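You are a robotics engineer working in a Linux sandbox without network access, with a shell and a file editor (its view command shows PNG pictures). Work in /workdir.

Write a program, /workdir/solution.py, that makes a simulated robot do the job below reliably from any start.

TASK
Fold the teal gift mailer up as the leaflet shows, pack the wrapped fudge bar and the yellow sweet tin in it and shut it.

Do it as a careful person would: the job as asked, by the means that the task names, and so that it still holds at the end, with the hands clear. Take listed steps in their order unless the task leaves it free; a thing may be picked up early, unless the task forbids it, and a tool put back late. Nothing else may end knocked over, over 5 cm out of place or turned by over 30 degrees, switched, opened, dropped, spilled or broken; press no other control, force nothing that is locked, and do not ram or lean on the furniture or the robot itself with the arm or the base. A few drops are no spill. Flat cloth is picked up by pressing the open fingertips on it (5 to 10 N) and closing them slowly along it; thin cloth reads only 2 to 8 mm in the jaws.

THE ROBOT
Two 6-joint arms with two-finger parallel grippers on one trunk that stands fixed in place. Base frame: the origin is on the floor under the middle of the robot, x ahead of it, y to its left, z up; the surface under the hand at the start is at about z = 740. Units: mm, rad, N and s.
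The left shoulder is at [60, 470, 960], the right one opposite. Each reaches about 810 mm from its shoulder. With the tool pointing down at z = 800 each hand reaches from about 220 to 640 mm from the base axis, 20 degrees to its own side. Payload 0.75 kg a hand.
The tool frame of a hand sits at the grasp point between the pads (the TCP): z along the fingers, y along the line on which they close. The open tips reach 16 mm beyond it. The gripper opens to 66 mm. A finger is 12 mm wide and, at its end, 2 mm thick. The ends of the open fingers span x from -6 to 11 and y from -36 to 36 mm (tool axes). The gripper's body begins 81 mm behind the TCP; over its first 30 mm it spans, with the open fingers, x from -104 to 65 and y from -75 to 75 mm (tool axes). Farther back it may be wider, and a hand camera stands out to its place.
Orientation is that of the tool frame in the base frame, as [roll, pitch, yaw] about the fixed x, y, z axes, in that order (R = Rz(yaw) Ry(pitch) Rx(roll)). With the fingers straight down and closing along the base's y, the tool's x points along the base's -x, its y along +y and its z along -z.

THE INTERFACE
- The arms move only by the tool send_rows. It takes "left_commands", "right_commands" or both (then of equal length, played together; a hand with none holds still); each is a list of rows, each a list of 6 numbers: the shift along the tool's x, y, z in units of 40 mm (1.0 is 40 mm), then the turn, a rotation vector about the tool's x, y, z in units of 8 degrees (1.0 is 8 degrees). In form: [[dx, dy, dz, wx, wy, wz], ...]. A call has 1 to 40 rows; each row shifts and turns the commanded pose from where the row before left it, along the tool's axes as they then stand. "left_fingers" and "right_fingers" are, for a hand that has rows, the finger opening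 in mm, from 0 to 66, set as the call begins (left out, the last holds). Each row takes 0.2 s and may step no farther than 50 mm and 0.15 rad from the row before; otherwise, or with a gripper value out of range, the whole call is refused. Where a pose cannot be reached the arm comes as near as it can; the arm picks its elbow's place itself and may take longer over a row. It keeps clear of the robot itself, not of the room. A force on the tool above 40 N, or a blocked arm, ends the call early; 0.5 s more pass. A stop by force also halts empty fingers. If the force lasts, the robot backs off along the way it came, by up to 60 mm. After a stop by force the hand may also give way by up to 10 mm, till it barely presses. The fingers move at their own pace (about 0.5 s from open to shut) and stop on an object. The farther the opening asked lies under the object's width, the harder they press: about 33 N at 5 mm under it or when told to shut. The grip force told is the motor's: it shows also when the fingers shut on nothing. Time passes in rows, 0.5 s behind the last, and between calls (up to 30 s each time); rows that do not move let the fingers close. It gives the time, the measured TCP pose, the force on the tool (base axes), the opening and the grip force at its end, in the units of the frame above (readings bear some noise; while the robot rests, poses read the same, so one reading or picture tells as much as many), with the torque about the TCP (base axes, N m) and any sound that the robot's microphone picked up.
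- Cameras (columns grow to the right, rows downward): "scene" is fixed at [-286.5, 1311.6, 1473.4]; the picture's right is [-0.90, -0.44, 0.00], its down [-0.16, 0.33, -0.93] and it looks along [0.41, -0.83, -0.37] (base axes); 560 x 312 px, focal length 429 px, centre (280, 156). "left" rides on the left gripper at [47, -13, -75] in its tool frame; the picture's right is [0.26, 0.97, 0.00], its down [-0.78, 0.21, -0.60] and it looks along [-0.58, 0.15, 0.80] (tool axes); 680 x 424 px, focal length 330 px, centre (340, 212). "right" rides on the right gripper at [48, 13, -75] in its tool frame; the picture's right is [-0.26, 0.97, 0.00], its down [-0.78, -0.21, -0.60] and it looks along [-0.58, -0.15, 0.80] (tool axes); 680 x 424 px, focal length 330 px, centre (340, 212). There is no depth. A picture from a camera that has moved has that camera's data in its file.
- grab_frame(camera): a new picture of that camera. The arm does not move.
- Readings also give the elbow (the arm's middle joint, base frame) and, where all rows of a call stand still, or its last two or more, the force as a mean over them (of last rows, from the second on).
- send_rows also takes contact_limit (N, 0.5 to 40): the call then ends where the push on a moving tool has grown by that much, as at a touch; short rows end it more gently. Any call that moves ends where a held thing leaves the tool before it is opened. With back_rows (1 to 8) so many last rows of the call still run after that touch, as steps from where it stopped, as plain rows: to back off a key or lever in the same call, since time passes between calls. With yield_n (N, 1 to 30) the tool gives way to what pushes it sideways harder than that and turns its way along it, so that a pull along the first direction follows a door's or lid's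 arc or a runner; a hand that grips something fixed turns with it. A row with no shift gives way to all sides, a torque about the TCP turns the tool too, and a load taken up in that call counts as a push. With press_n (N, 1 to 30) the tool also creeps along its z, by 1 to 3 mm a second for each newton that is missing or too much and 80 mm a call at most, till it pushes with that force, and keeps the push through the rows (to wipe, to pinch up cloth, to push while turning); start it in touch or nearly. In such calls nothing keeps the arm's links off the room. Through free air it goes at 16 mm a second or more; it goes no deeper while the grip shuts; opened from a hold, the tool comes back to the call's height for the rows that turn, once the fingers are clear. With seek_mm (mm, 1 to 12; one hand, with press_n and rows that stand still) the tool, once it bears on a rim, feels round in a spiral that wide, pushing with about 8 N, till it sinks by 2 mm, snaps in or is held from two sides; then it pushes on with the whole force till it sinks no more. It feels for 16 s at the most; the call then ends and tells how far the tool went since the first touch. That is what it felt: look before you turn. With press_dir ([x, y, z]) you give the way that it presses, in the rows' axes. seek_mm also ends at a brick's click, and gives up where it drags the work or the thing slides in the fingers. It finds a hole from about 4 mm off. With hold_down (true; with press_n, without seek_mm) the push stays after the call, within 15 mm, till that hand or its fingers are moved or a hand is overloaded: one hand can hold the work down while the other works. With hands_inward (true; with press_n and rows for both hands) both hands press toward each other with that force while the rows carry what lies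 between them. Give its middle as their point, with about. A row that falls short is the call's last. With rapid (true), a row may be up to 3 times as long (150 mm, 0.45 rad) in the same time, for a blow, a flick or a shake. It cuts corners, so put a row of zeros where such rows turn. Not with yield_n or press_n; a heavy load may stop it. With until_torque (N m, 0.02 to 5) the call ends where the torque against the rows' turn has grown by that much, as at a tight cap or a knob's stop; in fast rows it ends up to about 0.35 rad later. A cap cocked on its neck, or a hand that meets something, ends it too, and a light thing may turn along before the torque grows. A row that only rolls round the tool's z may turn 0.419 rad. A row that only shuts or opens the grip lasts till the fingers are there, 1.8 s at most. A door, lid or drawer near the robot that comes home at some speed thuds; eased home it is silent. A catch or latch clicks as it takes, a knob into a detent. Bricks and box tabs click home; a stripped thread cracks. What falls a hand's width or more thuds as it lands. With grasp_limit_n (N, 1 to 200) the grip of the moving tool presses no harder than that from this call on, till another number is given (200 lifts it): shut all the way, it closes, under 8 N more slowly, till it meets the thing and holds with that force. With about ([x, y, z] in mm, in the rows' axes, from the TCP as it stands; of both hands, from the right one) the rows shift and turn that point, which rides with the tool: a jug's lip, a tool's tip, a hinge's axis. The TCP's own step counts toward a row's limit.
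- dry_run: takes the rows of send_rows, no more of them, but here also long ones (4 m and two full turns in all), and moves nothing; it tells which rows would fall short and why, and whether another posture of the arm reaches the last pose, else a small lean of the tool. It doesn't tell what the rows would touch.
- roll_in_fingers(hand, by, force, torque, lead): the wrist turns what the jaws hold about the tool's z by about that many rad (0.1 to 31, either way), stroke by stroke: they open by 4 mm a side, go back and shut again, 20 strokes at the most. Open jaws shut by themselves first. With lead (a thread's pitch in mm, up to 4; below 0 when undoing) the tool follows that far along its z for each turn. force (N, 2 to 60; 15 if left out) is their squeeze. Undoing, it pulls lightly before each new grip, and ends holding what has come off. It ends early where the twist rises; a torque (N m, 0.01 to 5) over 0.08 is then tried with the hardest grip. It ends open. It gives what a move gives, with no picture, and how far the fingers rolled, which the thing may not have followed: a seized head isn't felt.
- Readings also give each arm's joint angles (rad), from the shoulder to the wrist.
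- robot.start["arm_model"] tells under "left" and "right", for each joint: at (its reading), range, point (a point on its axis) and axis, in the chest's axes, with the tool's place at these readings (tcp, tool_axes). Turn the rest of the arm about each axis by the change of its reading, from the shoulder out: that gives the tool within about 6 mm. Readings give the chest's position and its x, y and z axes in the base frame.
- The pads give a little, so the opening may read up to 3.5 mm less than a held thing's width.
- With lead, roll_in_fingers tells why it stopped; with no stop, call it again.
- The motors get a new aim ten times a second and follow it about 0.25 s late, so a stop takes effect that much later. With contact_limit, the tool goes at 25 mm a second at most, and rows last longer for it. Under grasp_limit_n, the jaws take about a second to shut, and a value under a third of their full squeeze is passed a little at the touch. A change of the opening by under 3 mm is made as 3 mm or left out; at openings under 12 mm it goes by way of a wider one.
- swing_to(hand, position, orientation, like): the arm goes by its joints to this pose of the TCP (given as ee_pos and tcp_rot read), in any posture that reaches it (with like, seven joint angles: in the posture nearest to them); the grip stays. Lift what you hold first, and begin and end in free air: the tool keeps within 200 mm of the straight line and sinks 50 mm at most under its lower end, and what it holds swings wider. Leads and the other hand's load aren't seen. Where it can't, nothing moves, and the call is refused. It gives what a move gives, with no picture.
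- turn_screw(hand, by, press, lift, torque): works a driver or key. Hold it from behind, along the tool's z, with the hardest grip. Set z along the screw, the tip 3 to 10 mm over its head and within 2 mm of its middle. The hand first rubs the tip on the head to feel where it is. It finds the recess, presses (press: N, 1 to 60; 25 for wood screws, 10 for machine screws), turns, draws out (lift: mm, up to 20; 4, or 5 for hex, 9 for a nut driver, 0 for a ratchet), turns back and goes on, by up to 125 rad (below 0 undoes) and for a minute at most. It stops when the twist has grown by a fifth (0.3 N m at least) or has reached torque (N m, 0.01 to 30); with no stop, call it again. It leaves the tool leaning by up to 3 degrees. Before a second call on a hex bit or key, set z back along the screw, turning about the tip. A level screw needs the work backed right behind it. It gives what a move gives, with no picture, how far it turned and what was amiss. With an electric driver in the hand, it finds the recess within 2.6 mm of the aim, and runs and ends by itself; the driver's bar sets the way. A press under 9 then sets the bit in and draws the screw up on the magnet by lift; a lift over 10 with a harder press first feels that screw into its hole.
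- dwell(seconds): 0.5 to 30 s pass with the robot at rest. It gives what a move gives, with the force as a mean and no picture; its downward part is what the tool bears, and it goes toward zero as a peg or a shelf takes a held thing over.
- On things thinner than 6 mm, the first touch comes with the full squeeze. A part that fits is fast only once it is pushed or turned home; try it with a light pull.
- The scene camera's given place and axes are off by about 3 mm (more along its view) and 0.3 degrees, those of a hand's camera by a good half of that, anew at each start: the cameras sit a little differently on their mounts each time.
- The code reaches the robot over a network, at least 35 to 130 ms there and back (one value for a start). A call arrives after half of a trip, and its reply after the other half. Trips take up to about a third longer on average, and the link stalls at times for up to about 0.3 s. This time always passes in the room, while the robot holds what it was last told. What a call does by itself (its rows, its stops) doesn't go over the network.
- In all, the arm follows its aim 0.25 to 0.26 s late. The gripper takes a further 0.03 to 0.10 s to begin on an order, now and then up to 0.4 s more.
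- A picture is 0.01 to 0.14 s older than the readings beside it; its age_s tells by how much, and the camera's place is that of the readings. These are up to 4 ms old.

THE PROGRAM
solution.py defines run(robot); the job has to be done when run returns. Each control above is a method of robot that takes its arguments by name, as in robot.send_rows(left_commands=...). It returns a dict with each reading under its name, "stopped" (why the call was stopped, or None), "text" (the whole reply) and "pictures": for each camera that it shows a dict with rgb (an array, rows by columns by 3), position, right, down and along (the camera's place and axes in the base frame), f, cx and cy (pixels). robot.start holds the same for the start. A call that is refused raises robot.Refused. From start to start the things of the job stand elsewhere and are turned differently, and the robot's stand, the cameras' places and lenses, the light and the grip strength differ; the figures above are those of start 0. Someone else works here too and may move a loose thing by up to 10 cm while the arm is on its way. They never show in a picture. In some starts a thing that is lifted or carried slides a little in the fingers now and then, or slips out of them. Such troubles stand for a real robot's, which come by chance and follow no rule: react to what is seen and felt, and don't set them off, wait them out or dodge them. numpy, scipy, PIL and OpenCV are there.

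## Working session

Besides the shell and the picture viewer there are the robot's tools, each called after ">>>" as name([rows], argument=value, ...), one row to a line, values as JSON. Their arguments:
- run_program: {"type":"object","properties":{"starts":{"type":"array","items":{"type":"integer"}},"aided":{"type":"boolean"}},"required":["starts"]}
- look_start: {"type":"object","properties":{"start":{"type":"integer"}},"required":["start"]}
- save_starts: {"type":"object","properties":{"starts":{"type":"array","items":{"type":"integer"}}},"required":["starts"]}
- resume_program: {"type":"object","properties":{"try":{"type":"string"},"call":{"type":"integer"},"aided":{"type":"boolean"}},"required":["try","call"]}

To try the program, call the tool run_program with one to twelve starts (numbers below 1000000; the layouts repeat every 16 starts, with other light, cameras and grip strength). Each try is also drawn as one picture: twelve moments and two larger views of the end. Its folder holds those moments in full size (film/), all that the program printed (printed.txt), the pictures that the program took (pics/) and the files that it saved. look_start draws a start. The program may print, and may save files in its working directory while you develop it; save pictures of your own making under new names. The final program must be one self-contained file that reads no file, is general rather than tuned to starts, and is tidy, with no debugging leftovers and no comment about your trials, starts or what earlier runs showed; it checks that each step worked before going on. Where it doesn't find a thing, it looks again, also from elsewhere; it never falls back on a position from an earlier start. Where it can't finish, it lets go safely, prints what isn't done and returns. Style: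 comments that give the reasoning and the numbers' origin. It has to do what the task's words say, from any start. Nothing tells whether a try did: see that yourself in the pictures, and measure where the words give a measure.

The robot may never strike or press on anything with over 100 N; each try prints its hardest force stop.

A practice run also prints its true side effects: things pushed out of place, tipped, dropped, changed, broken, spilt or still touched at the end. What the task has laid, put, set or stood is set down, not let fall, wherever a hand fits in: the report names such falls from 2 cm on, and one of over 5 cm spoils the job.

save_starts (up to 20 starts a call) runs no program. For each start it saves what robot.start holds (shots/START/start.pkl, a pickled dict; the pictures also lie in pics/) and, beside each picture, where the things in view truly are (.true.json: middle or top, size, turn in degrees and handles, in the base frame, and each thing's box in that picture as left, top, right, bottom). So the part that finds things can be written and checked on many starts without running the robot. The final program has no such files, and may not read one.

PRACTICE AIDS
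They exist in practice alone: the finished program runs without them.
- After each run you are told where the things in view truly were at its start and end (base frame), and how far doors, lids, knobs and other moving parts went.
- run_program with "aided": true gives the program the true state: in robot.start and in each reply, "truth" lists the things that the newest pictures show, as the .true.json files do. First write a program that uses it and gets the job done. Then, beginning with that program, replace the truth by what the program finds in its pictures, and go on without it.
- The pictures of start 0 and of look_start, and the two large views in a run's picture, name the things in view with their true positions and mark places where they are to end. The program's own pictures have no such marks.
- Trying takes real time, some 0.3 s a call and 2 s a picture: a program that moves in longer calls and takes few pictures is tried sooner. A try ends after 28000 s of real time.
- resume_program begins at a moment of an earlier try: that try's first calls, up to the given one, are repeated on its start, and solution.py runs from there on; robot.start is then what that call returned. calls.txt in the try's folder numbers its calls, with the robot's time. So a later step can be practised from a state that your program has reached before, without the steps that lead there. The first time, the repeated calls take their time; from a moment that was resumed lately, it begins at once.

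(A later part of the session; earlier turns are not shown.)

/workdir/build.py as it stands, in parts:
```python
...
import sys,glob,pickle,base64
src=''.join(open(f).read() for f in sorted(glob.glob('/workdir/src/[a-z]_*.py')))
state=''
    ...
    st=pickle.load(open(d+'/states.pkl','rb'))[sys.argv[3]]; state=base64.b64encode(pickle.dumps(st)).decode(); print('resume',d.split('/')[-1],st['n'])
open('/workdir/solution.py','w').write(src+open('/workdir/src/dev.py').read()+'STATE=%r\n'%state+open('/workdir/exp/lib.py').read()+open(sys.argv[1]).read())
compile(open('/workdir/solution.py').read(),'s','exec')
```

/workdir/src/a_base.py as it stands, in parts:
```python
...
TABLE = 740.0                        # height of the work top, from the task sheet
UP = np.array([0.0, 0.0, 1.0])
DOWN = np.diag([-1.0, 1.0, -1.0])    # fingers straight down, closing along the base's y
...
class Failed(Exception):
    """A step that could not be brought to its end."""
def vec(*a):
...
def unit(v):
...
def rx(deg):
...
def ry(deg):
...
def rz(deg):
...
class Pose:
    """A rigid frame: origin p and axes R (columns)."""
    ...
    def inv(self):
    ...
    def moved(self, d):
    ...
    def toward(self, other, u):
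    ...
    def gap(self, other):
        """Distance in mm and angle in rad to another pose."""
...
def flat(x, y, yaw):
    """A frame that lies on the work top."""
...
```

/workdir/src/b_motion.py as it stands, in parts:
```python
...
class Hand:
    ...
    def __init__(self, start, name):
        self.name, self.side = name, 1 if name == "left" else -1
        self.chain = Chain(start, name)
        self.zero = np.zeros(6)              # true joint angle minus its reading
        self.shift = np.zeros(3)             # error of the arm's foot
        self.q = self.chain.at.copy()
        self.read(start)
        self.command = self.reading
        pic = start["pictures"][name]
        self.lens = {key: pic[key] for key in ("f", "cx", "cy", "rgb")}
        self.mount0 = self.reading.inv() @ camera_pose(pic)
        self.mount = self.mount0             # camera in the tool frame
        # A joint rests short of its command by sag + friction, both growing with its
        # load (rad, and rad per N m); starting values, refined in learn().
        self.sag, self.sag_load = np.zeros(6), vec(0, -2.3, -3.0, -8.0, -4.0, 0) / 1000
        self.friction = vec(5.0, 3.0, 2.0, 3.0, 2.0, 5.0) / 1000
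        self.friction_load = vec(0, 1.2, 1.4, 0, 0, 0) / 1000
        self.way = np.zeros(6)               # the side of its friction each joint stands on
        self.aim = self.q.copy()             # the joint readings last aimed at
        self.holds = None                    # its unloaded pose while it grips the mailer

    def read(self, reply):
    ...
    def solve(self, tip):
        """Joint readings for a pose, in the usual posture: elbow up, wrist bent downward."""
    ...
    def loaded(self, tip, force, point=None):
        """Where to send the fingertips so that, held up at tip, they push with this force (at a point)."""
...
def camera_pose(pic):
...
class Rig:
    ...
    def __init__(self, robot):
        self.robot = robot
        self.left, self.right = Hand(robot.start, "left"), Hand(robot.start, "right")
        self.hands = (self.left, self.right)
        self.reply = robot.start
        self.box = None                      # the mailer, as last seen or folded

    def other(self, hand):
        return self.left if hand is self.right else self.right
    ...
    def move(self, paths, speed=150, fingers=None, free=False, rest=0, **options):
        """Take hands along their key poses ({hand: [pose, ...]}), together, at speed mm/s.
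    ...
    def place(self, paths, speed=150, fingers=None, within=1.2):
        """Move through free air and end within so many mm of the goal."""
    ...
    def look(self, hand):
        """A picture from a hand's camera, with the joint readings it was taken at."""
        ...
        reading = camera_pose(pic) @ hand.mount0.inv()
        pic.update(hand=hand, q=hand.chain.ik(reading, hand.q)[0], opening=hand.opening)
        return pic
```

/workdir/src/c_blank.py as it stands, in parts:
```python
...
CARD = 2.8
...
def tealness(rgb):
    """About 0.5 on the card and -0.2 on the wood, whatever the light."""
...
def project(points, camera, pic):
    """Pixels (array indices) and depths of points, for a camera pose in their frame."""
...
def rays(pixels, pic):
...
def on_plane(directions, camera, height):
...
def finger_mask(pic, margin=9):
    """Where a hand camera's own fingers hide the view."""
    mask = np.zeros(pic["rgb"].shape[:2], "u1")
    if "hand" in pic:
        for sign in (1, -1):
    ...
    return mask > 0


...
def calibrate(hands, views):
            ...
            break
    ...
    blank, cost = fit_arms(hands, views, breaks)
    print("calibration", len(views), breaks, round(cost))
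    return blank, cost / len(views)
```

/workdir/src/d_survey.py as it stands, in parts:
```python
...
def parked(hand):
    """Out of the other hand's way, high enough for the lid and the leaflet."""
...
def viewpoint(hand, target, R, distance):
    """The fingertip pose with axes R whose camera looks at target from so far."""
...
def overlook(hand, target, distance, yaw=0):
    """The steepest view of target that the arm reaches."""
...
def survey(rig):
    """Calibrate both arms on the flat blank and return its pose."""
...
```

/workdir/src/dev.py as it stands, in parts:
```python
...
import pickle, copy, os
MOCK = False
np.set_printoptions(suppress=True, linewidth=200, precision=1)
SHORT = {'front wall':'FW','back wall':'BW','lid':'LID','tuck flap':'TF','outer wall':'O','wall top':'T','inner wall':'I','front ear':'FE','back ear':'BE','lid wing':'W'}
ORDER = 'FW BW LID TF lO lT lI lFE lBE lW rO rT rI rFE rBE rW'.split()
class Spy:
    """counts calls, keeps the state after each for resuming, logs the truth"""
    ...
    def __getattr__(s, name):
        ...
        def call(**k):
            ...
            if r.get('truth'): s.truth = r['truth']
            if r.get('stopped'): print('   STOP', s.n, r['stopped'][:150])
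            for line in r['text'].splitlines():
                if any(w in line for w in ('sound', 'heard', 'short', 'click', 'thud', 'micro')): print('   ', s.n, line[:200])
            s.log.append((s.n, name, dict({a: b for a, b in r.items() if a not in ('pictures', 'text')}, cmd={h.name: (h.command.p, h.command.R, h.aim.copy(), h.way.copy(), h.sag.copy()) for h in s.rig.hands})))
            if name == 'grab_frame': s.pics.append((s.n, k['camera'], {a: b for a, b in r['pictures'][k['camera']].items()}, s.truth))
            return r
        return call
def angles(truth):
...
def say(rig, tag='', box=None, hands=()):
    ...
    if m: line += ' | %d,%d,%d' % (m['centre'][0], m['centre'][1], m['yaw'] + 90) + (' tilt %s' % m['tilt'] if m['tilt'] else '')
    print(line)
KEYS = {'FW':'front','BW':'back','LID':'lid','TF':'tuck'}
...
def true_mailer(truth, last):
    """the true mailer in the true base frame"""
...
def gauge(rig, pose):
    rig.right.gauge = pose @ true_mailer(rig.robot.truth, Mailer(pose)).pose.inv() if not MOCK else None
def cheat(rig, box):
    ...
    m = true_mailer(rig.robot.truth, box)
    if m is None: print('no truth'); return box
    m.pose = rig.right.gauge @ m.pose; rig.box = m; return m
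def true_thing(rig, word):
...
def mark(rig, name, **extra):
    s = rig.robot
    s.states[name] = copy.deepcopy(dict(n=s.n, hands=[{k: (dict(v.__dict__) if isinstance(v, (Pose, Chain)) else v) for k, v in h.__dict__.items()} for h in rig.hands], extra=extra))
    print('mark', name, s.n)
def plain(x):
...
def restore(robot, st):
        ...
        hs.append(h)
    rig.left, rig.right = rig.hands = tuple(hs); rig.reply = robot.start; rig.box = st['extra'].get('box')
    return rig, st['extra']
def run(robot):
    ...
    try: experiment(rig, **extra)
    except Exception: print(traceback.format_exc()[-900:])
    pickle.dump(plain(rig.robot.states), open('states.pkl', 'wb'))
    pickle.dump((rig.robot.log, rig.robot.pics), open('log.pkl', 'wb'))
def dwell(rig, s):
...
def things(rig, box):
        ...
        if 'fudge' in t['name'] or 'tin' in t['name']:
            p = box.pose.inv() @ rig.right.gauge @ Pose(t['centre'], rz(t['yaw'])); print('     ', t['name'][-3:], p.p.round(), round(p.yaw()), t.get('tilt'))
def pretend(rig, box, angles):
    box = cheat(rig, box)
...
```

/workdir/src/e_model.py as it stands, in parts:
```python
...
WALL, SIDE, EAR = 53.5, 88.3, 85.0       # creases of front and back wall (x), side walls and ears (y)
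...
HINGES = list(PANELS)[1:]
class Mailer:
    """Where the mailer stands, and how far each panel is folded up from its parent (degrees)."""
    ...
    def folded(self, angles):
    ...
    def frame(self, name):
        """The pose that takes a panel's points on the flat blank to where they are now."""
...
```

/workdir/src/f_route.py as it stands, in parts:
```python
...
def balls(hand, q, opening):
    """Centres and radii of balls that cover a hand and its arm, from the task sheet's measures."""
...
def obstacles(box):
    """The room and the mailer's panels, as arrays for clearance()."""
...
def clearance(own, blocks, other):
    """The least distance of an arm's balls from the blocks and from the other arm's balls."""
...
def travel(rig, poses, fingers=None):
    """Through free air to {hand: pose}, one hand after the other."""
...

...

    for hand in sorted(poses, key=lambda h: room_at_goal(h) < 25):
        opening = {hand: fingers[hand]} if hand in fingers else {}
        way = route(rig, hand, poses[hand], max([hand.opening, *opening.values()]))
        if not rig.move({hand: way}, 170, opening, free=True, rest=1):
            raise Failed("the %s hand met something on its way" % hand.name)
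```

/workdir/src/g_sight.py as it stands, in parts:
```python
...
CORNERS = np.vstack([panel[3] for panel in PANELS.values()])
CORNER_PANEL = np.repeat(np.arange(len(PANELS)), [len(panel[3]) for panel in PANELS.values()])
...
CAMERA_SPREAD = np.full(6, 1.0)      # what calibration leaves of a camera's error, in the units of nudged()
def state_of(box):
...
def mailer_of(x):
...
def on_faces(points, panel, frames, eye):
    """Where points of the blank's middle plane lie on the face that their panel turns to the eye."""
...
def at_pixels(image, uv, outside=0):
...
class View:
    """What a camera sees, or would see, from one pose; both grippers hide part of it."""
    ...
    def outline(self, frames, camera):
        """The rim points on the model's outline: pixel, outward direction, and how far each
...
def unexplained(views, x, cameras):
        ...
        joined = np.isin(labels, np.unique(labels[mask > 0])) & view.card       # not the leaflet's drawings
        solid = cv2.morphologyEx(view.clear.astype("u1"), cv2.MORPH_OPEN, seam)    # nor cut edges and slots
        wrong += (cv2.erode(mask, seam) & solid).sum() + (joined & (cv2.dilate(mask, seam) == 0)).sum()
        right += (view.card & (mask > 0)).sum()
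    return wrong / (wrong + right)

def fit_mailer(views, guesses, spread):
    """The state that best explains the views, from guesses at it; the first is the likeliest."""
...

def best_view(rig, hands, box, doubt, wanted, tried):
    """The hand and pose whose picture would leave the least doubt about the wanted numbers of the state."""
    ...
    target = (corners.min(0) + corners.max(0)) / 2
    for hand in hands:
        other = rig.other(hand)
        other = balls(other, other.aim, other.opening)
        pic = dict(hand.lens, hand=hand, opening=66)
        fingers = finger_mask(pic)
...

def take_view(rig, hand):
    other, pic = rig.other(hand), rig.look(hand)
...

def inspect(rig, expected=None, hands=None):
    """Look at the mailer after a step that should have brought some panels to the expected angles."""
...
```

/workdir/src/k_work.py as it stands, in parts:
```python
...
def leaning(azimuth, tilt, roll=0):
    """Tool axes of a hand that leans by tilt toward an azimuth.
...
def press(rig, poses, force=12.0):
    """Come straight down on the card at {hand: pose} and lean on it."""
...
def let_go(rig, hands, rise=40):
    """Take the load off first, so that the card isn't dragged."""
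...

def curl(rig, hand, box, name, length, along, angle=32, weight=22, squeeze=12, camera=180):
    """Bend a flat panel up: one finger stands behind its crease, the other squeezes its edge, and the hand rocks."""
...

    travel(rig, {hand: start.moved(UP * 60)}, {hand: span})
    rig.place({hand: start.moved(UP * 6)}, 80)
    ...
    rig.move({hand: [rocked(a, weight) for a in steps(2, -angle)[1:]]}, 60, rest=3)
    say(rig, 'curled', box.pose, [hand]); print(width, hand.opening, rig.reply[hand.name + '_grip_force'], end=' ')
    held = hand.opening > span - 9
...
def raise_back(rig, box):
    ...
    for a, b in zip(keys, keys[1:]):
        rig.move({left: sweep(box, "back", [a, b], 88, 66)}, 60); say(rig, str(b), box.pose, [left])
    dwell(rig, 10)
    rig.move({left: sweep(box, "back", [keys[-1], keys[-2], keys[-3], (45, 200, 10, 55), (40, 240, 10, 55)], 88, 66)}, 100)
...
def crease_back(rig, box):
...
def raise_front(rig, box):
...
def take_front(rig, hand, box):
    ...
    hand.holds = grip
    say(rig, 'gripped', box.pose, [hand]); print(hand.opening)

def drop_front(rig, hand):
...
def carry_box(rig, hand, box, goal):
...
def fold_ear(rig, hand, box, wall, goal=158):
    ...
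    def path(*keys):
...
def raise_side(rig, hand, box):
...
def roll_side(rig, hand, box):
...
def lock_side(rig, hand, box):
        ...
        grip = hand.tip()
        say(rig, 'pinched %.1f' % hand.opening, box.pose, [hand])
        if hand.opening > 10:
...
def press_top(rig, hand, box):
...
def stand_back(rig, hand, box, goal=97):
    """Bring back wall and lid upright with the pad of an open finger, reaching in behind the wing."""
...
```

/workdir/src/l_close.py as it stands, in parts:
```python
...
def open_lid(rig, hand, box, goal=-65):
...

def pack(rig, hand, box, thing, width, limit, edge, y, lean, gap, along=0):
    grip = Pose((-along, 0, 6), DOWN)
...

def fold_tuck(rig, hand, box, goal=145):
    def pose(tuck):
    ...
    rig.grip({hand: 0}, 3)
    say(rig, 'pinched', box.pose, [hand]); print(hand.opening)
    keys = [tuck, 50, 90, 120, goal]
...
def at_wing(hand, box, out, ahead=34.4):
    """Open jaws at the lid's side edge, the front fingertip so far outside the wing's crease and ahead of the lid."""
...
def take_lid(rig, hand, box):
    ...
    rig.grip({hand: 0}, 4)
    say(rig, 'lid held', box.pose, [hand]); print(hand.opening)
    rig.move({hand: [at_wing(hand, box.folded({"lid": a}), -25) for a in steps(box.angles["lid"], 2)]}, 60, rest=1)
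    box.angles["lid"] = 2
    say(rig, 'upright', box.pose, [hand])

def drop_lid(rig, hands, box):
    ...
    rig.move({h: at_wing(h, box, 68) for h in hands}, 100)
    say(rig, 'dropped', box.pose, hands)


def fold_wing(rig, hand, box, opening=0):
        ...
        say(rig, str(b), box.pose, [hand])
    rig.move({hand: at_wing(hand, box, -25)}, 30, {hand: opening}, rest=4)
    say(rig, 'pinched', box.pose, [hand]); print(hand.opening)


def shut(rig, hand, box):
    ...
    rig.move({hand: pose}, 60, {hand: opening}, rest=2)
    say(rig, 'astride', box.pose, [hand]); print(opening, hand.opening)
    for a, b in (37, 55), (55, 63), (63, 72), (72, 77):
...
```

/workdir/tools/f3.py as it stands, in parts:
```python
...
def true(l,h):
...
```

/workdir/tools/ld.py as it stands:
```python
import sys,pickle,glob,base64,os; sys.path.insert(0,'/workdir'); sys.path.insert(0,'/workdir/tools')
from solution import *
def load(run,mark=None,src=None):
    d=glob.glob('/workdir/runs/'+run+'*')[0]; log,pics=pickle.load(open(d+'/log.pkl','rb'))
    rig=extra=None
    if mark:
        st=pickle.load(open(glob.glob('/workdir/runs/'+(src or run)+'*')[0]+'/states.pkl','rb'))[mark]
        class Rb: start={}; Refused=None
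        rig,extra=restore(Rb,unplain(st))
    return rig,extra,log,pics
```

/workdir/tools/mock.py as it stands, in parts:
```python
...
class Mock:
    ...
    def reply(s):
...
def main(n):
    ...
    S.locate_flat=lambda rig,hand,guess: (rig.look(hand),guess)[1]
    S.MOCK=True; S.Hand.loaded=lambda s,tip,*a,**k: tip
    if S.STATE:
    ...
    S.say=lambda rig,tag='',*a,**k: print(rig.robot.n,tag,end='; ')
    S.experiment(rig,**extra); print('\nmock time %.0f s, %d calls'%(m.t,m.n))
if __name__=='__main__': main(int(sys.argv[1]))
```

View /tmp/m.png

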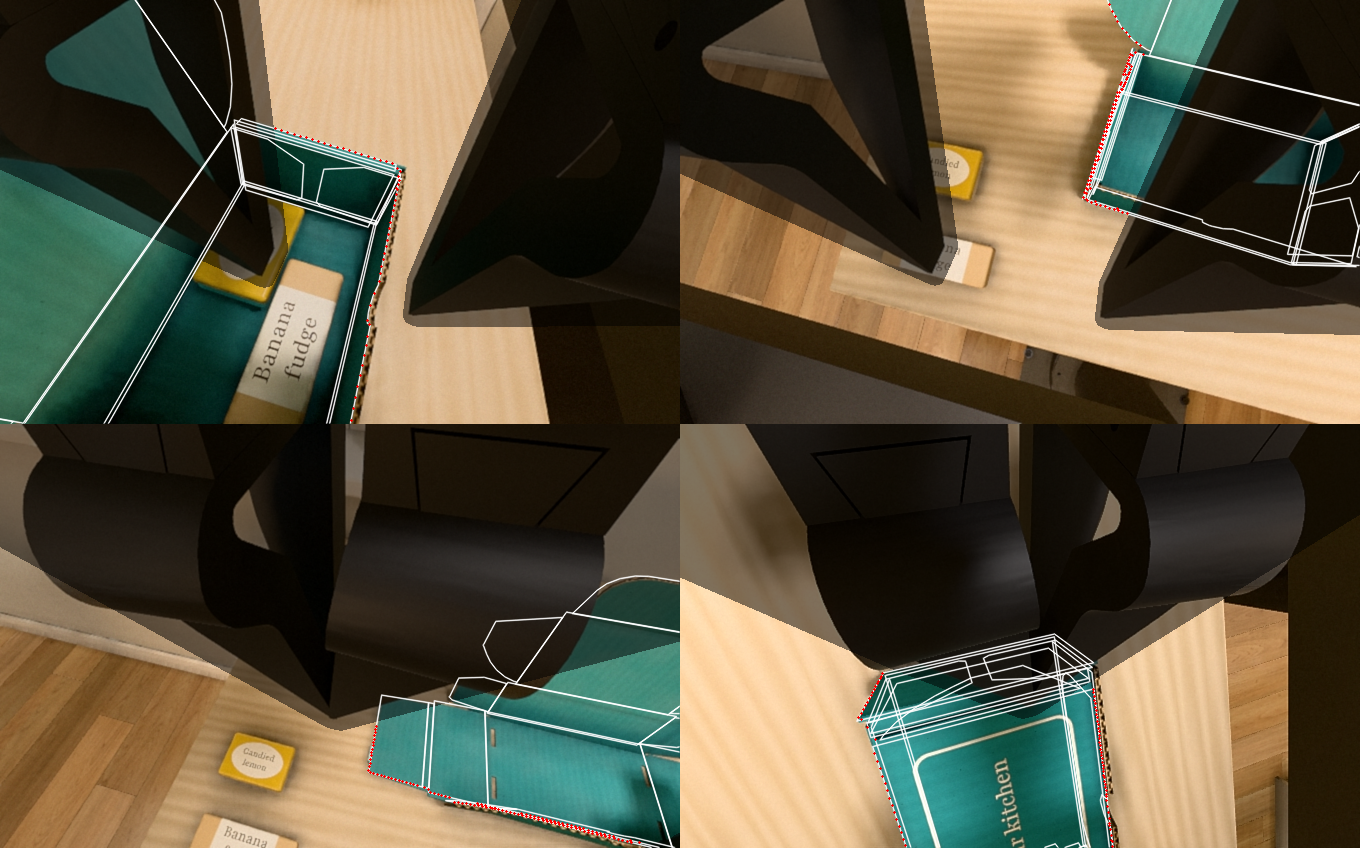

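```bash
cd /workdir; cat > /tmp/t2.py <<'E'
import sys; sys.path.insert(0,'/workdir/tools')
from ld import *
import json
from PIL import Image
out=[];o2=[]
for i in (0,2,5,9,14,6,13,12):
    st=pickle.load(open(f'shots/{i}/start.pkl','rb')); pic=st['pictures']['left']; cam=camera_pose(pic)
    T=json.load(open(f'shots/{i}/pics/000_left.true.json'))['things']
    col=[]
    for w in ('fudge','tin'):
        t=[t for t in T if w in t['name']]
        if not t: col+= [np.zeros((160,260,3),'u1')]*2; continue
        t=t[0]; b=t['box'] if 'box' in t else [v for k,v in t.items() if 'box' in k][0]
        c=on_plane(rays([[(b[0]+b[2])/2,(b[1]+b[3])/2]],pic),cam,758)[0]
        g=np.stack(np.meshgrid(np.arange(-65,65,.5),np.arange(-40,40,.5)),-1); P=Pose(c,rz(t['yaw']))@np.dstack([g,g[...,0]*0])
        im=cv2.remap(pic['rgb'],project(P,cam,pic)[0].astype('f4'),None,cv2.INTER_LINEAR)
        f=im.astype('f4')+6; s=(f[...,0]-f[...,2])/f.sum(-1); m=np.median(s)
        col+=[im,np.dstack([np.clip(128+(s-m)*400,0,255).astype('u1')]*3)]
        print(i,w,round(m,2),np.percentile(s-m,[2,98]).round(2).tolist())
    out.append(np.hstack(col))
Image.fromarray(np.vstack(out)).save('/tmp/m.png')
E
python3 /tmp/t2.py
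```

```text
0 fudge 0.12 [-0.12, 0.09]
0 tin 0.12 [-0.09, 0.31]
2 fudge 0.12 [-0.12, 0.05]
2 tin 0.13 [-0.09, 0.19]
5 fudge 0.13 [-0.12, 0.18]
5 tin 0.16 [-0.11, 0.32]
9 fudge 0.12 [-0.12, 0.07]
9 tin 0.14 [-0.1, 0.29]
14 fudge 0.12 [-0.12, 0.06]
14 tin 0.18 [-0.11, 0.29]
6 fudge 0.16 [-0.16, 0.13]
6 tin 0.18 [-0.12, 0.29]
13 fudge 0.16 [-0.16, 0.09]
13 tin 0.17 [-0.1, 0.24]
12 fudge 0.11 [-0.11, 0.05]
12 tin 0.13 [-0.13, 0.27]
```

View /tmp/m.png

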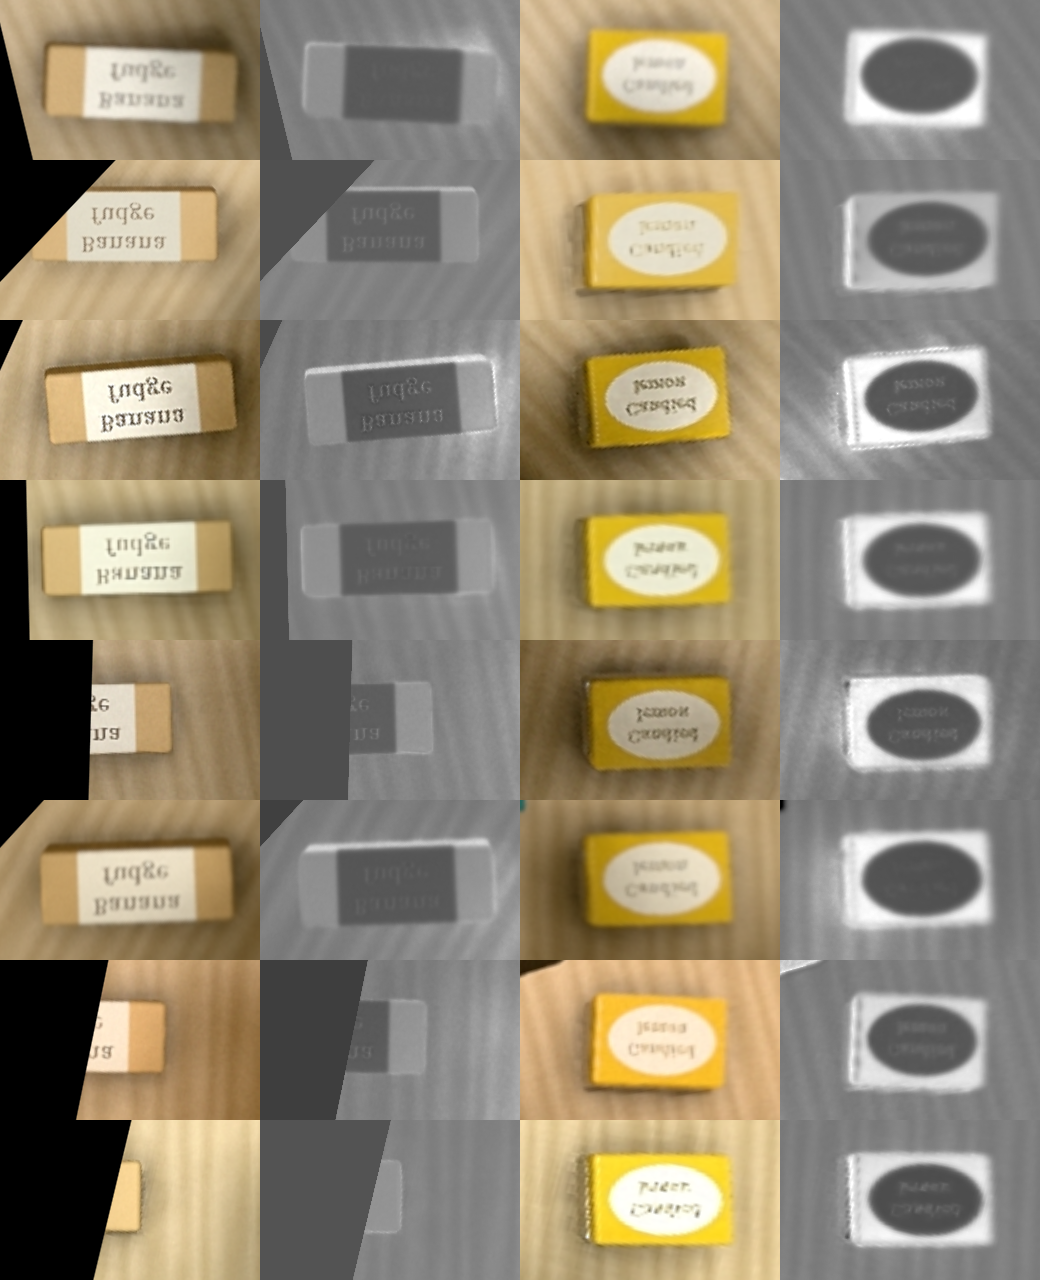

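```bash
cd /workdir; cat > src/h_things.py <<'E'


# ---------------------------------------------------------------- the fudge bar and the tin

THICK = 18.0
# length, width, and a grip in N; the fudge's stays under the 7 N that dents soft food
THINGS = {"tin": (70, 46, 15), "fudge": (96, 36, 4)}


def find_labels(view, floor):
    """Poses of the things whose white label, about 57 x 36 mm and on top, is in full view."""
    soft = view.soft + 6
    warmth = (soft[..., 0] - soft[..., 2]) / soft.sum(-1)          # the labels are 0.11 under the wood
    if view.clear.sum() < 5000:
        return {}
    wood = np.median(warmth[view.clear])
    white = (warmth < wood - 0.055) & (tealness(view.soft) < 0.12) & (soft.max(-1) > 45) & (view.hidden == 0)
    white = cv2.morphologyEx(ndi.binary_fill_holes(white).astype("u1"), cv2.MORPH_OPEN, np.ones((5, 5), "u1"))
    found = {}
    for contour in cv2.findContours(white, cv2.RETR_EXTERNAL, cv2.CHAIN_APPROX_NONE)[0]:
        rim = on_plane(rays(cv2.convexHull(contour)[:, 0], view.pic), view.camera, floor + THICK)[:, :2].astype("f4")
        m = cv2.moments(rim)
        if not 1200 < m["m00"] < 2700:
            continue
        spread, axes = np.linalg.eigh(np.array([[m["mu20"], m["mu11"]], [m["mu11"], m["mu02"]]]) / m["m00"])
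        yaw = (np.degrees(np.arctan2(axes[1, 1], axes[0, 1])) + 90) % 180 - 90
        pose = Pose((m["m10"] / m["m00"], m["m01"] / m["m00"], floor), rz(yaw))
        ends = project(pose @ [(x, y, THICK) for x in (-32, 32) for y in (-11, 11)], view.camera, view.pic)[0]
        if 1.4 < np.sqrt(spread[1] / spread[0]) < 1.8 and np.median(at_pixels(warmth, ends)) > wood - 0.02:
            # the tin's oval fills 0.79 of its frame, the bar's label all of it
            found["tin" if m["m00"] < 0.87 * np.prod(cv2.minAreaRect(rim)[1]) else "fudge"] = pose
    return found


def spot_things(rig, hand):
    """Take a picture and note where the things in it lie, on the table or in the mailer."""
    view = take_view(rig, hand)
    found = find_labels(view, TABLE)
    found.update({name: pose for name, pose in find_labels(view, TABLE + CARD).items() if on_floor(rig.box, pose)})
    rig.things.update(found)
    noted(rig, view, found)
    return found


def on_floor(box, thing):
    return (np.abs((box.pose.inv() @ thing.p)[:2]) < (WALL, SIDE)).all()


def find_thing(rig, name):
    """Look where a thing was last seen, then all over the left of the table."""
    hand = rig.left
    spots = [vec(x, y, TABLE) for x, y in ((330, 160), (500, 120), (320, 280), (480, 250), (350, 30), (560, 0), (600, 180))]
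    travel(rig, {rig.right: parked(rig.right)})
    for spot in ([rig.things[name].p] if name in rig.things else []) + spots:
        pose = overlook(hand, spot, 340, -30)
        if clearance(balls(hand, hand.solve(pose)[0], 66), obstacles(rig.box), balls(rig.right, rig.right.aim, 66)) > 15:
            travel(rig, {hand: pose}, {hand: 66})
            if name in spot_things(rig, hand):
                return rig.things[name]
    raise Failed("the %s was not found" % name)


def holding(hand, name):
    return abs(hand.opening - THINGS[name][1] + 1) < 4


def pick(rig, name, grip):
    """Take a thing by its long sides, with the fingertips at grip in its frame. Returns whether that worked."""
    hand, (_, width, force) = rig.left, THINGS[name]
    thing = find_thing(rig, name)
    travel(rig, {hand: (thing @ grip).moved(UP * 70)}, {hand: 66})
    rig.move({hand: hand.goal()}, rest=1)
    # a last look from close by, as someone may have moved it meanwhile
    again = spot_things(rig, hand).get(name)
    if again is None or np.linalg.norm(again.p - thing.p) > 20:
        return False
    if again.R[:, 0] @ thing.R[:, 0] < 0:
        again = again @ Pose((0, 0, 0), rz(180))
    rig.place({hand: [(again @ grip).moved(UP * 30), again @ grip]}, 60)
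    rig.grip({hand: 0}, 8, grasp_limit_n=force)
    say(rig, 'picked %s %.1f' % (name, hand.opening))
    if not holding(hand, name):
        release(rig, hand, 66)
    return holding(hand, name)


def release(rig, hand, opening):
    rig.grip({hand: opening}, 3, grasp_limit_n=200)
    rig.move({hand: hand.goal().moved(UP * 70)}, 100)


def put_aside(rig, name, place):
    """Carry a thing out of the blank's way, so low that a slip does no harm."""
    hand, grip = rig.left, Pose((0, 0, 5), DOWN)
    for _ in range(5):
        if not pick(rig, name, grip):
            continue
        rig.move({hand: [hand.goal().moved(UP * 10), (place @ grip).moved(UP * 10)]}, 120)
        rig.move({hand: place @ grip}, 30, rest=1)
        arrived = holding(hand, name)
        release(rig, hand, 66)
        if arrived:
            rig.things[name] = place
            return
    raise Failed("the %s could not be put aside" % name)


def clear_table(rig):
    """The blank needs the middle of the table, so both things go to its near left corner."""
    for name in THINGS:
        if name not in rig.things:
            find_thing(rig, name)
    nearest_first = sorted(THINGS, key=lambda name: rig.things[name].p @ (1, -1, 0))
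    for name, y in zip(nearest_first, (325, 255)):
        put_aside(rig, name, flat(290, y, 0))
E
python3 - <<'E'
import re
def edit(f,*pairs):
    s=open('/workdir/src/'+f).read()
    for a,b in pairs:
        assert a in s,(f,a)
        s=s.replace(a,b)
    open('/workdir/src/'+f,'w').write(s)
edit('b_motion.py',("        self.box = None                      # the mailer, as last seen or folded\n","        self.box = None                      # the mailer, as last seen or folded\n        self.things = {}                     # where the fudge bar and the tin were last seen\n"))
edit('c_blank.py',('    print("calibration", len(views), breaks, round(cost))\n','    note("calibration", len(views), breaks, round(cost))\n'))
edit('f_route.py',('''        opening = {hand: fingers[hand]} if hand in fingers else {}
''','''        opening = {hand: fingers[hand]} if hand in fingers else {}
        if not opening and max(hand.goal().gap(poses[hand])) < 0.1:
            continue
'''))
s=open('/workdir/src/g_sight.py').read()
a=s.index("def best_view"); b=s.index("def take_view"); c=s.index("def inspect")
s=s[:a]+'''def best_view(rig, hand, doubt, wanted, tried):
    """The pose whose picture would leave the least doubt about the wanted numbers of the state."""
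    frames, blocks, other, options = rig.box.frames(), obstacles(rig.box), rig.other(hand), []
    corners = on_faces(CORNERS, CORNER_PANEL, frames, rig.box.pose.p)
    target = (corners.min(0) + corners.max(0)) / 2
    other, pic = balls(other, other.aim, other.opening), dict(hand.lens, hand=hand, opening=66)
    fingers = finger_mask(pic)
    for yaw in np.arange(-110, 31, 35) * hand.side:
        for pitch, roll in (-15, 0), (10, -25), (10, 25), (10, 0), (35, 0):
            pose = viewpoint(hand, target, rz(yaw) @ ry(pitch) @ rx(roll) @ DOWN, 310)
            pose.p[0] = max(pose.p[0], 215)
            q, err = hand.solve(pose)
            if err > 0.5 or min(q[2], q[4]) < 0.35 or clearance(balls(hand, q, 66), blocks, other) < 25:
                continue
            camera = hand.camera(q)
            if all(np.linalg.norm(camera.p - view.camera.p) > 60 for view in tried):
                jac = np.hstack(View(pic, camera, fingers, other).outline(frames, camera)[2:]) / 2.5
                knowledge = jac.T @ jac + block_diag(np.linalg.inv(doubt), np.diag(CAMERA_SPREAD ** -2))
                left = np.diag(np.linalg.inv(knowledge))[wanted]
                options.append((np.log(left + 0.5).sum() + np.abs(q - hand.aim).max() / 4, pose))
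    return min(options, key=lambda option: option[0])[1] if options else None


'''+s[b:c]+'''def inspect(rig, hand, expected=None):
    """Look at the mailer after a step that should have brought some panels to the expected angles."""
    expected, before, other = expected or {}, state_of(rig.box), rig.other(hand)
    rig.box = rig.box.folded(expected)
    guess, changed = state_of(rig.box), [3 + HINGES.index(name) for name in expected]
    spread = np.r_[15, 15, 8, np.where(np.abs(guess[3:]) < 0.5, 0.3, 3)]
    spread[changed] = 15
    guesses = [guess, (guess + before) / 2, before] if expected else [guess]
    if not other.holds:
        travel(rig, {other: parked(other)})
    views, doubt = [], np.diag(spread ** 2)
    for count in range(1, 5):
        pose = best_view(rig, hand, doubt, [0, 1, 2] + changed, views)
        if pose is None:
            break
        travel(rig, {hand: pose}, {hand: 66})
        rig.move({hand: pose}, rest=1)
        views.append(take_view(rig, hand))
        wrong, x, doubt = fit_mailer(views, guesses, spread)
        sure = np.sqrt(np.diag(doubt))
        x, wrong = seen(rig, views, guesses, spread, x, wrong, sure)
        if wrong < 0.03:
            rig.box = mailer_of(x)
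            if sure[:3].max() < 2.5 and (sure[changed] < 5).all() or count > 1:
                return rig.box.angles
        else:
            doubt = np.diag(spread ** 2)
    raise Failed("the mailer could not be made out")
'''
s=s.replace('''        solid = cv2.morphologyEx(view.clear.astype("u1"), cv2.MORPH_OPEN, seam)    # nor cut edges and slots
''','''        solid = cv2.morphologyEx(view.clear.astype("u1"), cv2.MORPH_OPEN, seam)    # nor cut edges and slots
        packed = project(flat(*x[:3]) @ np.mgrid[-50:51:100, -75:76:150, 0:23:22].reshape(3, -1).T, camera, view.pic)[0]
        cv2.fillConvexPoly(solid, cv2.convexHull(packed.astype("i4")), 0)           # nor what is packed
''')
open('/workdir/src/g_sight.py','w').write(s)

# steps take the mailer from the rig
s=open('/workdir/src/k_work.py').read()
s=s.replace("; print(hand.opening)","").replace("; print(width, hand.opening, rig.reply[hand.name + '_grip_force'], end=' ')","")
s=s.replace("say(rig, 'curled', box.pose, [hand])","say(rig, 'curled %.1f %.1f' % (width, hand.opening), box.pose, [hand])")
s=s.replace("say(rig, 'gripped', box.pose, [hand])","say(rig, 'gripped %.1f' % hand.opening, box.pose, [hand])")
s=s.replace("; say(rig, str(b), box.pose, [left])","\n        say(rig, str(b), box.pose, [left])")
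s=s.replace('''def curl(rig, hand, box, name, length, along,''','''def slide(rig, goal, spots, lean=25):
    """Drag the flat blank toward a goal with fingertips pressed on it at {hand: (x, y)}."""
    def on(hand, pose):
        return Pose(pose @ (*spots[hand], CARD), leaning(hand.side * 110, lean))

    start = rig.box.pose
    travel(rig, {h: on(h, start).moved(UP * 60) if h in spots else parked(h) for h in rig.hands}, {h: 0 for h in spots})
    press(rig, {h: on(h, start) for h in spots}, 5)
    way = [start.toward(goal, u) for u in np.linspace(0, 1, 20)]
    rig.move({h: [h.loaded(on(h, b), 3 * unit(on(h, b).p - on(h, a).p) - 5 * UP) for a, b in zip(way, way[1:])] for h in spots}, 80)
    say(rig, 'slid', goal, list(spots))
    let_go(rig, list(spots), 60)
    rig.box = Mailer(goal)


def curl(rig, hand, box, name, length, along,''')
s=s.replace("    travel(rig, {hand: start.moved(UP * 60)}, {hand: span})","    travel(rig, {rig.other(hand): parked(rig.other(hand)), hand: start.moved(UP * 60)}, {hand: span})")
open('/workdir/src/k_work.py','w').write(s)

s=open('/workdir/src/l_close.py').read()
s=s.replace("; print(hand.opening)","").replace("; print(opening, hand.opening)","")
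s=s.replace("say(rig, 'pinched', box","say(rig, 'pinched %.1f' % hand.opening, box").replace("say(rig, 'lid held', box","say(rig, 'lid held %.1f' % hand.opening, box")
a=s.index("def pack("); b=s.index("def fold_tuck")
s=s[:a]+'''def pack(rig, name, edge, y, lean, gap, along=0):
    hand, width, grip = rig.left, THINGS[name][1], Pose((-along, 0, 6), DOWN)
    box = rig.box
    if not pick(rig, name, grip):
        return
    goal = box.pose @ Pose((edge, y, CARD + gap), ry(-lean)) @ Pose((np.sign(lean) * width / 2, 0, 0), rz(-90)) @ grip
    over = goal.moved(UP * 76 - box.pose.R[:, 0] * 10)
    rig.move({hand: [hand.goal().moved(UP * 76), over]}, 120, free=True)
    rig.place({hand: goal.moved(UP * 66)}, 80)
    say(rig, 'over %.1f' % hand.opening, box.pose, [hand])
    if not holding(hand, name):
        return release(rig, hand, 66)
    rig.move({hand: goal}, 50, rest=1)
    say(rig, 'in', box.pose, [hand])
    things(rig, box)
    loose = goal.moved(-box.pose.R[:, 0] * np.sign(lean) * 2)
    rig.move({hand: loose}, 20, {hand: width + 8}, rest=2, grasp_limit_n=200)
    rig.move({hand: [loose.moved(UP * 30 - box.pose.R[:, 0] * lean / 4), loose.moved(UP * 100 - box.pose.R[:, 0] * 15)]}, 60)
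    say(rig, 'out', box.pose, [hand])
    things(rig, box)
    rig.things[name] = goal @ grip.inv()


'''+s[b:]
s=s.replace('''    box.angles["lid"] = 2
''','''    hand.holds = hand.goal()
''')
s=s.replace('''    say(rig, 'dropped', box.pose, hands)
''','''    for hand in hands:
        hand.holds = None
    say(rig, 'dropped', box.pose, hands)
''')
s=s.replace('''    rig.move({hand: at_wing(hand, box, -25)}, 30, {hand: opening}, rest=4)
''','''    rig.move({hand: at_wing(hand, box, -25)}, 30, {hand: opening}, rest=4)
    hand.holds = hand.goal()
''')
open('/workdir/src/l_close.py','w').write(s)
E
cat > src/m_job.py <<'E'


# ---------------------------------------------------------------- the job

def until(rig, what, action, hand, expected, good, tries=3):
    """Do a step and look at its outcome with a hand's camera, till the panels' angles are good."""
    for _ in range(tries):
        note('==', what)
        action()
        if good(inspect(rig, hand, expected)):
            mark(rig, what)
            return
    raise Failed(what + " did not work")


def to_site(rig):
    left, right = rig.hands
    inspect(rig, right)
    slide(rig, flat(410, -40, rig.box.pose.yaw()), {right: (30, 0)}, 15)
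    site = flat(420, -30, 75)
    for _ in range(6):
        inspect(rig, right)
        shift, turn = site.gap(rig.box.pose)
        if shift < 15 and turn < 0.1:
            return
        slide(rig, site, {left: (90, 110), right: (-90, -110)})
    raise Failed("the blank could not be turned")


def hold_at(rig, hand, goal):
    """Hold the mailer by its front wall and carry it to a goal."""
    other = rig.other(hand)
    if not hand.holds:
        if other.holds:
            drop_front(rig, other)
        inspect(rig, hand)
        take_front(rig, hand, rig.box)
    travel(rig, {other: parked(other)})
    carry_box(rig, hand, rig.box, goal)
    inspect(rig, other)


def fold_side(rig, hand):
    outer, top, inner = ((name, hand.side) for name in ("outer", "top", "inner"))
    until(rig, "raising the %s wall" % hand.name, lambda: raise_side(rig, hand, rig.box), hand,
          {outer: 50, top: 3, inner: 3}, lambda a: a[outer] > 35)
    if hand is rig.right:
        hold_at(rig, rig.left, flat(390, 0, 0))

    def roll():
        roll_side(rig, hand, rig.box)
        lock_side(rig, hand, rig.box)
        press_top(rig, hand, rig.box.folded({outer: 90, top: 90, inner: 90}))

    until(rig, "locking the %s wall" % hand.name, roll, hand, {outer: 90, top: 85, inner: 95, "front": 89, "back": 88},
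          lambda a: a[outer] > 84 and a[top] + a[inner] > 160)


def job(rig, first=0):
    left, right = rig.hands

    def ears(hand):
        for wall in ("front", "back"):
            ear = (wall + " ear", hand.side)
            until(rig, "folding the %s %s" % (hand.name, ear[0]), lambda: fold_ear(rig, hand, rig.box, wall), hand,
                  {ear: 80}, lambda a: a[ear] > 70)

    def packing(name, *how):
        for _ in range(5):
            pack(rig, name, *how)
            inspect(rig, left)
            if on_floor(rig.box, find_thing(rig, name)):
                return
        raise Failed("the %s could not be packed" % name)

    def wings():
        fold_wing(rig, left, rig.box)
        drop_lid(rig, [right], rig.box)
        inspect(rig, right, {("wing", 1): 172})
        fold_wing(rig, right, rig.box)
        drop_lid(rig, [left, right], rig.box)

    def opened():
        drop_front(rig, right)
        inspect(rig, left)

    stages = [
        lambda: clear_table(rig),
        lambda: to_site(rig),
        lambda: until(rig, "bending the tuck flap", lambda: curl(rig, left, rig.box, "tuck", 54.3, 0), left, {"tuck": 15}, lambda a: a["tuck"] > 9),
        lambda: until(rig, "raising the back wall", lambda: raise_back(rig, rig.box), right, {"back": 55, "lid": 2}, lambda a: a["back"] > 35),
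        lambda: until(rig, "bending the front wall", lambda: curl(rig, right, rig.box, "front", 52, 0, 27), right, {"front": 12}, lambda a: a["front"] > 7),
        lambda: until(rig, "creasing the back wall", lambda: crease_back(rig, rig.box), right, {"back": 80, "lid": 2}, lambda a: a["back"] > 65),
        lambda: until(rig, "raising the front wall", lambda: raise_front(rig, rig.box), right, {"front": 84}, lambda a: a["front"] > 72),
        lambda: hold_at(rig, right, flat(405, -20, 0)),
        lambda: ears(left),
        lambda: hold_at(rig, left, flat(408, 92, 0)),
        lambda: ears(right),
        lambda: until(rig, "standing the back wall", lambda: stand_back(rig, right, rig.box), right, {"back": 84, "lid": 2}, lambda a: a["back"] > 78),
        lambda: fold_side(rig, right),
        lambda: hold_at(rig, right, flat(400, -20, 0)),
        lambda: fold_side(rig, left),
        lambda: hold_at(rig, right, flat(368, 95, -6)),
        lambda: until(rig, "opening the lid", lambda: open_lid(rig, left, rig.box), left, {"lid": -27}, lambda a: a["lid"] < -20),
        opened,
        lambda: packing("tin", 4, -24, 20, 1),
        lambda: packing("fudge", -4, 11, -9, 4, 11),
        lambda: (inspect(rig, right), until(rig, "taking the lid", lambda: take_lid(rig, right, rig.box), left, {"lid": -2}, lambda a: a["lid"] > -10, 1)),
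        lambda: until(rig, "folding the tuck flap", lambda: fold_tuck(rig, left, rig.box), left, {"tuck": 75}, lambda a: a["tuck"] > 60),
        lambda: until(rig, "folding the wings", wings, left, {("wing", 1): 103, ("wing", -1): 91, "lid": -10}, lambda a: a["wing", -1] > 75, 1),
        lambda: until(rig, "shutting the lid", lambda: shut(rig, left, rig.box), left, {"lid": 91, "tuck": 88}, lambda a: a["lid"] > 87, 1)]
    if not first:
        rig.box = Mailer(survey(rig))
        gauge(rig, rig.box.pose)
    for i in range(first, len(stages)):
        mark(rig, str(i), first=i)
        stages[i]()
    travel(rig, {hand: parked(hand) for hand in rig.hands})
E
python3 - <<'E'
s=open('/workdir/src/dev.py').read()
s=s.replace("MOCK = False\n","MOCK = False\nCHEAT = True\nLOG = []\ndef note(*a): LOG.append(' '.join(str(x) for x in a))\n")
s=s.replace("print('   STOP'","note('   STOP'").replace("print('   ', s.n","note('   ', s.n").replace("    print(line)","    note(line)").replace("print('mark', name, s.n)","note('mark', name, s.n)").replace("print('     ', t['name']","note('     ', t['name']").replace("print('no truth')","note('no truth')")
s=s.replace("extra=extra))","extra=dict(extra, box=rig.box, things=rig.things)))")
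s=s.replace("rig.box = st['extra'].get('box')\n    return rig, st['extra']","extra = dict(st['extra']); rig.box = extra.pop('box', None); rig.things = extra.pop('things', {})\n    return rig, extra")
s=s.replace("    except Exception: print(traceback.format_exc()[-900:])\n","""    except Failed as e: note('FAILED', e, [(f.name, f.lineno) for f in traceback.extract_tb(e.__traceback__)][-5:]); print(LOG[-1])
    except Exception: note(traceback.format_exc()[-1500:]); print(LOG[-1][-300:])
    open('log.txt', 'w').write('\\n'.join(LOG) + '\\n')
    pickle.dump(plain(SIGHTS), open('sights.pkl', 'wb'))
""")
s=s.replace("            if name == 'grab_frame': s.pics.append((s.n, k['camera'], {a: b for a, b in r['pictures'][k['camera']].items()}, s.truth))\n","")
a=s.index("def pretend")
s=s[:a]+'''SIGHTS = []
def keep(v):
    if not hasattr(v, 'kept'): v.kept = dict(png=cv2.imencode('.png', v.pic['rgb'])[1], lens={k: v.pic[k] for k in ('f','cx','cy')}, camera=(v.camera.p, v.camera.R), hidden=cv2.imencode('.png', v.hidden)[1])
    return v.kept
def seen(rig, views, guesses, spread, x, wrong, sure):
    if MOCK: return guesses[0], 0
    m = rig.robot.truth and true_mailer(rig.robot.truth, mailer_of(x)); t = None
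    names = ['x','y','yaw'] + [{v: k for k, v in KEYS.items()}[n] for n in HINGES]
    if m:
        m.pose = rig.right.gauge @ m.pose; t = state_of(m)
    SIGHTS.append(dict(n=rig.robot.n, views=[keep(v) for v in views], guesses=guesses, spread=spread, x=x, truth=t, known=list(angles(rig.robot.truth))))
    note(rig.robot.n, 'seen', len(views), '%.3f' % wrong, ' '.join('%s %.0f' % (names[k], x[k]) + ('(%+.0f)' % (x[k]-t[k]) if m and (k < 3 or names[k] in SIGHTS[-1]['known']) else '') + ('?' if sure[k] > 5 else '') for k in range(19) if k < 3 or spread[k] > 5 or (m and abs(x[k]-t[k]) > 4)))
    return (t, 0) if CHEAT and m else (x, wrong)
def noted(rig, view, found):
    if MOCK: return
    SIGHTS.append(dict(n=rig.robot.n, views=[keep(view)], found=found, true={w: true_thing(rig, w) for w in THINGS} if rig.robot.truth else None))
    for k, p in found.items():
        t = rig.robot.truth and true_thing(rig, k)
        note(rig.robot.n, 'spot', k, p.p[:2].round(), round(p.yaw()), *([(p.p - t.p)[:2].round(1), round((p.yaw() - t.yaw() + 90) % 180 - 90)] if t else []))
    if not found: note(rig.robot.n, 'spot none')
'''
s=s.replace("    rig.right.gauge = pose @ true_mailer(rig.robot.truth, Mailer(pose)).pose.inv() if not MOCK else None","    m = not MOCK and rig.robot.truth and true_mailer(rig.robot.truth, Mailer(pose))\n    rig.right.gauge = pose @ m.pose.inv() if m else Pose((0,0,0), np.eye(3))\n    note('gauge', rig.right.gauge.p.round(1), round(rig.right.gauge.yaw(), 1))")
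open('/workdir/src/dev.py','w').write(s)
s=open('/workdir/tools/mock.py').read()
s=s.replace("    S.MOCK=True;","""    T={w:[flat(*t['centre'][:2],t['yaw']) for t in json.load(open(f'/workdir/shots/{n}/pics/000_scene.true.json'))['things'] if w in t['name']][0] for w in THINGS}
    def spot(rig,hand):
        rig.things.update({**T,**rig.things}); return {k:Pose(v.p,rz((v.yaw()+90)%180-90)) for k,v in rig.things.items()}
    S.spot_things=spot; S.holding=lambda h,n: True; S.fit_mailer=lambda v,g,s: (0,g[0],np.eye(19))
    S.MOCK=True;""")
s=s.replace("    S.experiment(rig,**extra);","    for h in rig.hands: h.lens={k:st['pictures'][h.name][k] for k in ('f','cx','cy','rgb')}\n    S.note=lambda *a: print(*a)\n    S.experiment(rig,**extra);")
open('/workdir/tools/mock.py','w').write(s)
s=open('/workdir/build.py').read()
s=s.replace("+open('/workdir/exp/lib.py').read()","")
open('/workdir/build.py','w').write(s)
s=open('/workdir/src/b_motion.py').read()
s=s.replace('''for key in ("f", "cx", "cy", "rgb")}''','''for key in ("f", "cx", "cy", "size")}''').replace('''        pic = start["pictures"][name]
''','''        pic = start["pictures"][name]
''').replace('''{key: pic[key] for key in ("f", "cx", "cy", "size")}''','''dict(f=pic["f"], cx=pic["cx"], cy=pic["cy"], size=pic["rgb"].shape[:2])''').replace("pic.update(hand=hand, q=","pic.update(hand.lens, hand=hand, q=")
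open('/workdir/src/b_motion.py','w').write(s)
s=open('/workdir/src/c_blank.py').read()
s=s.replace('''    mask = np.zeros(pic["rgb"].shape[:2], "u1")
    if "hand" in pic:''','''    mask = np.zeros(pic.get("size") or pic["rgb"].shape[:2], "u1")
    if "hand" in pic:''')
open('/workdir/src/c_blank.py','w').write(s)
s=open('/workdir/tools/mock.py').read()
s=s.replace("    for h in rig.hands: h.lens={k:st['pictures'][h.name][k] for k in ('f','cx','cy','rgb')}\n","")
open('/workdir/tools/mock.py','w').write(s)
E
cat > exp/all.py <<'E'
def experiment(rig, first=0):
    job(rig, first)
    dwell(rig, 10); say(rig, 'end'); print('done', {k: round(v) for k, v in angles(rig.robot.truth).items()})
E
time ./m.sh exp/all.py
```

```text
!! call 103 {'hands': 13}
!! call 105 {'hands': 14}
  File "/workdir/tools/mock.py", line 96, in <module>
  File "/workdir/tools/mock.py", line 95, in main
mock time %.0f s, %d calls'%(m.t,m.n))
  File "/workdir/solution.py", line 1970, in experiment
  File "/workdir/solution.py", line 1818, in job
  File "/workdir/solution.py", line 1796, in <lambda>
  File "/workdir/solution.py", line 1738, in hold_at
  File "/workdir/solution.py", line 1420, in take_front
  File "/workdir/solution.py", line 881, in travel
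  File "/workdir/solution.py", line 824, in route
    raise Failed("the %s hand cannot reach %s" % (hand.name, np.round(tip.p)))
solution.Failed: the right hand cannot reach [ 473. -102.  823.]
real	0m13.751s
user	0m13.734s
sys	0m0.131s
```

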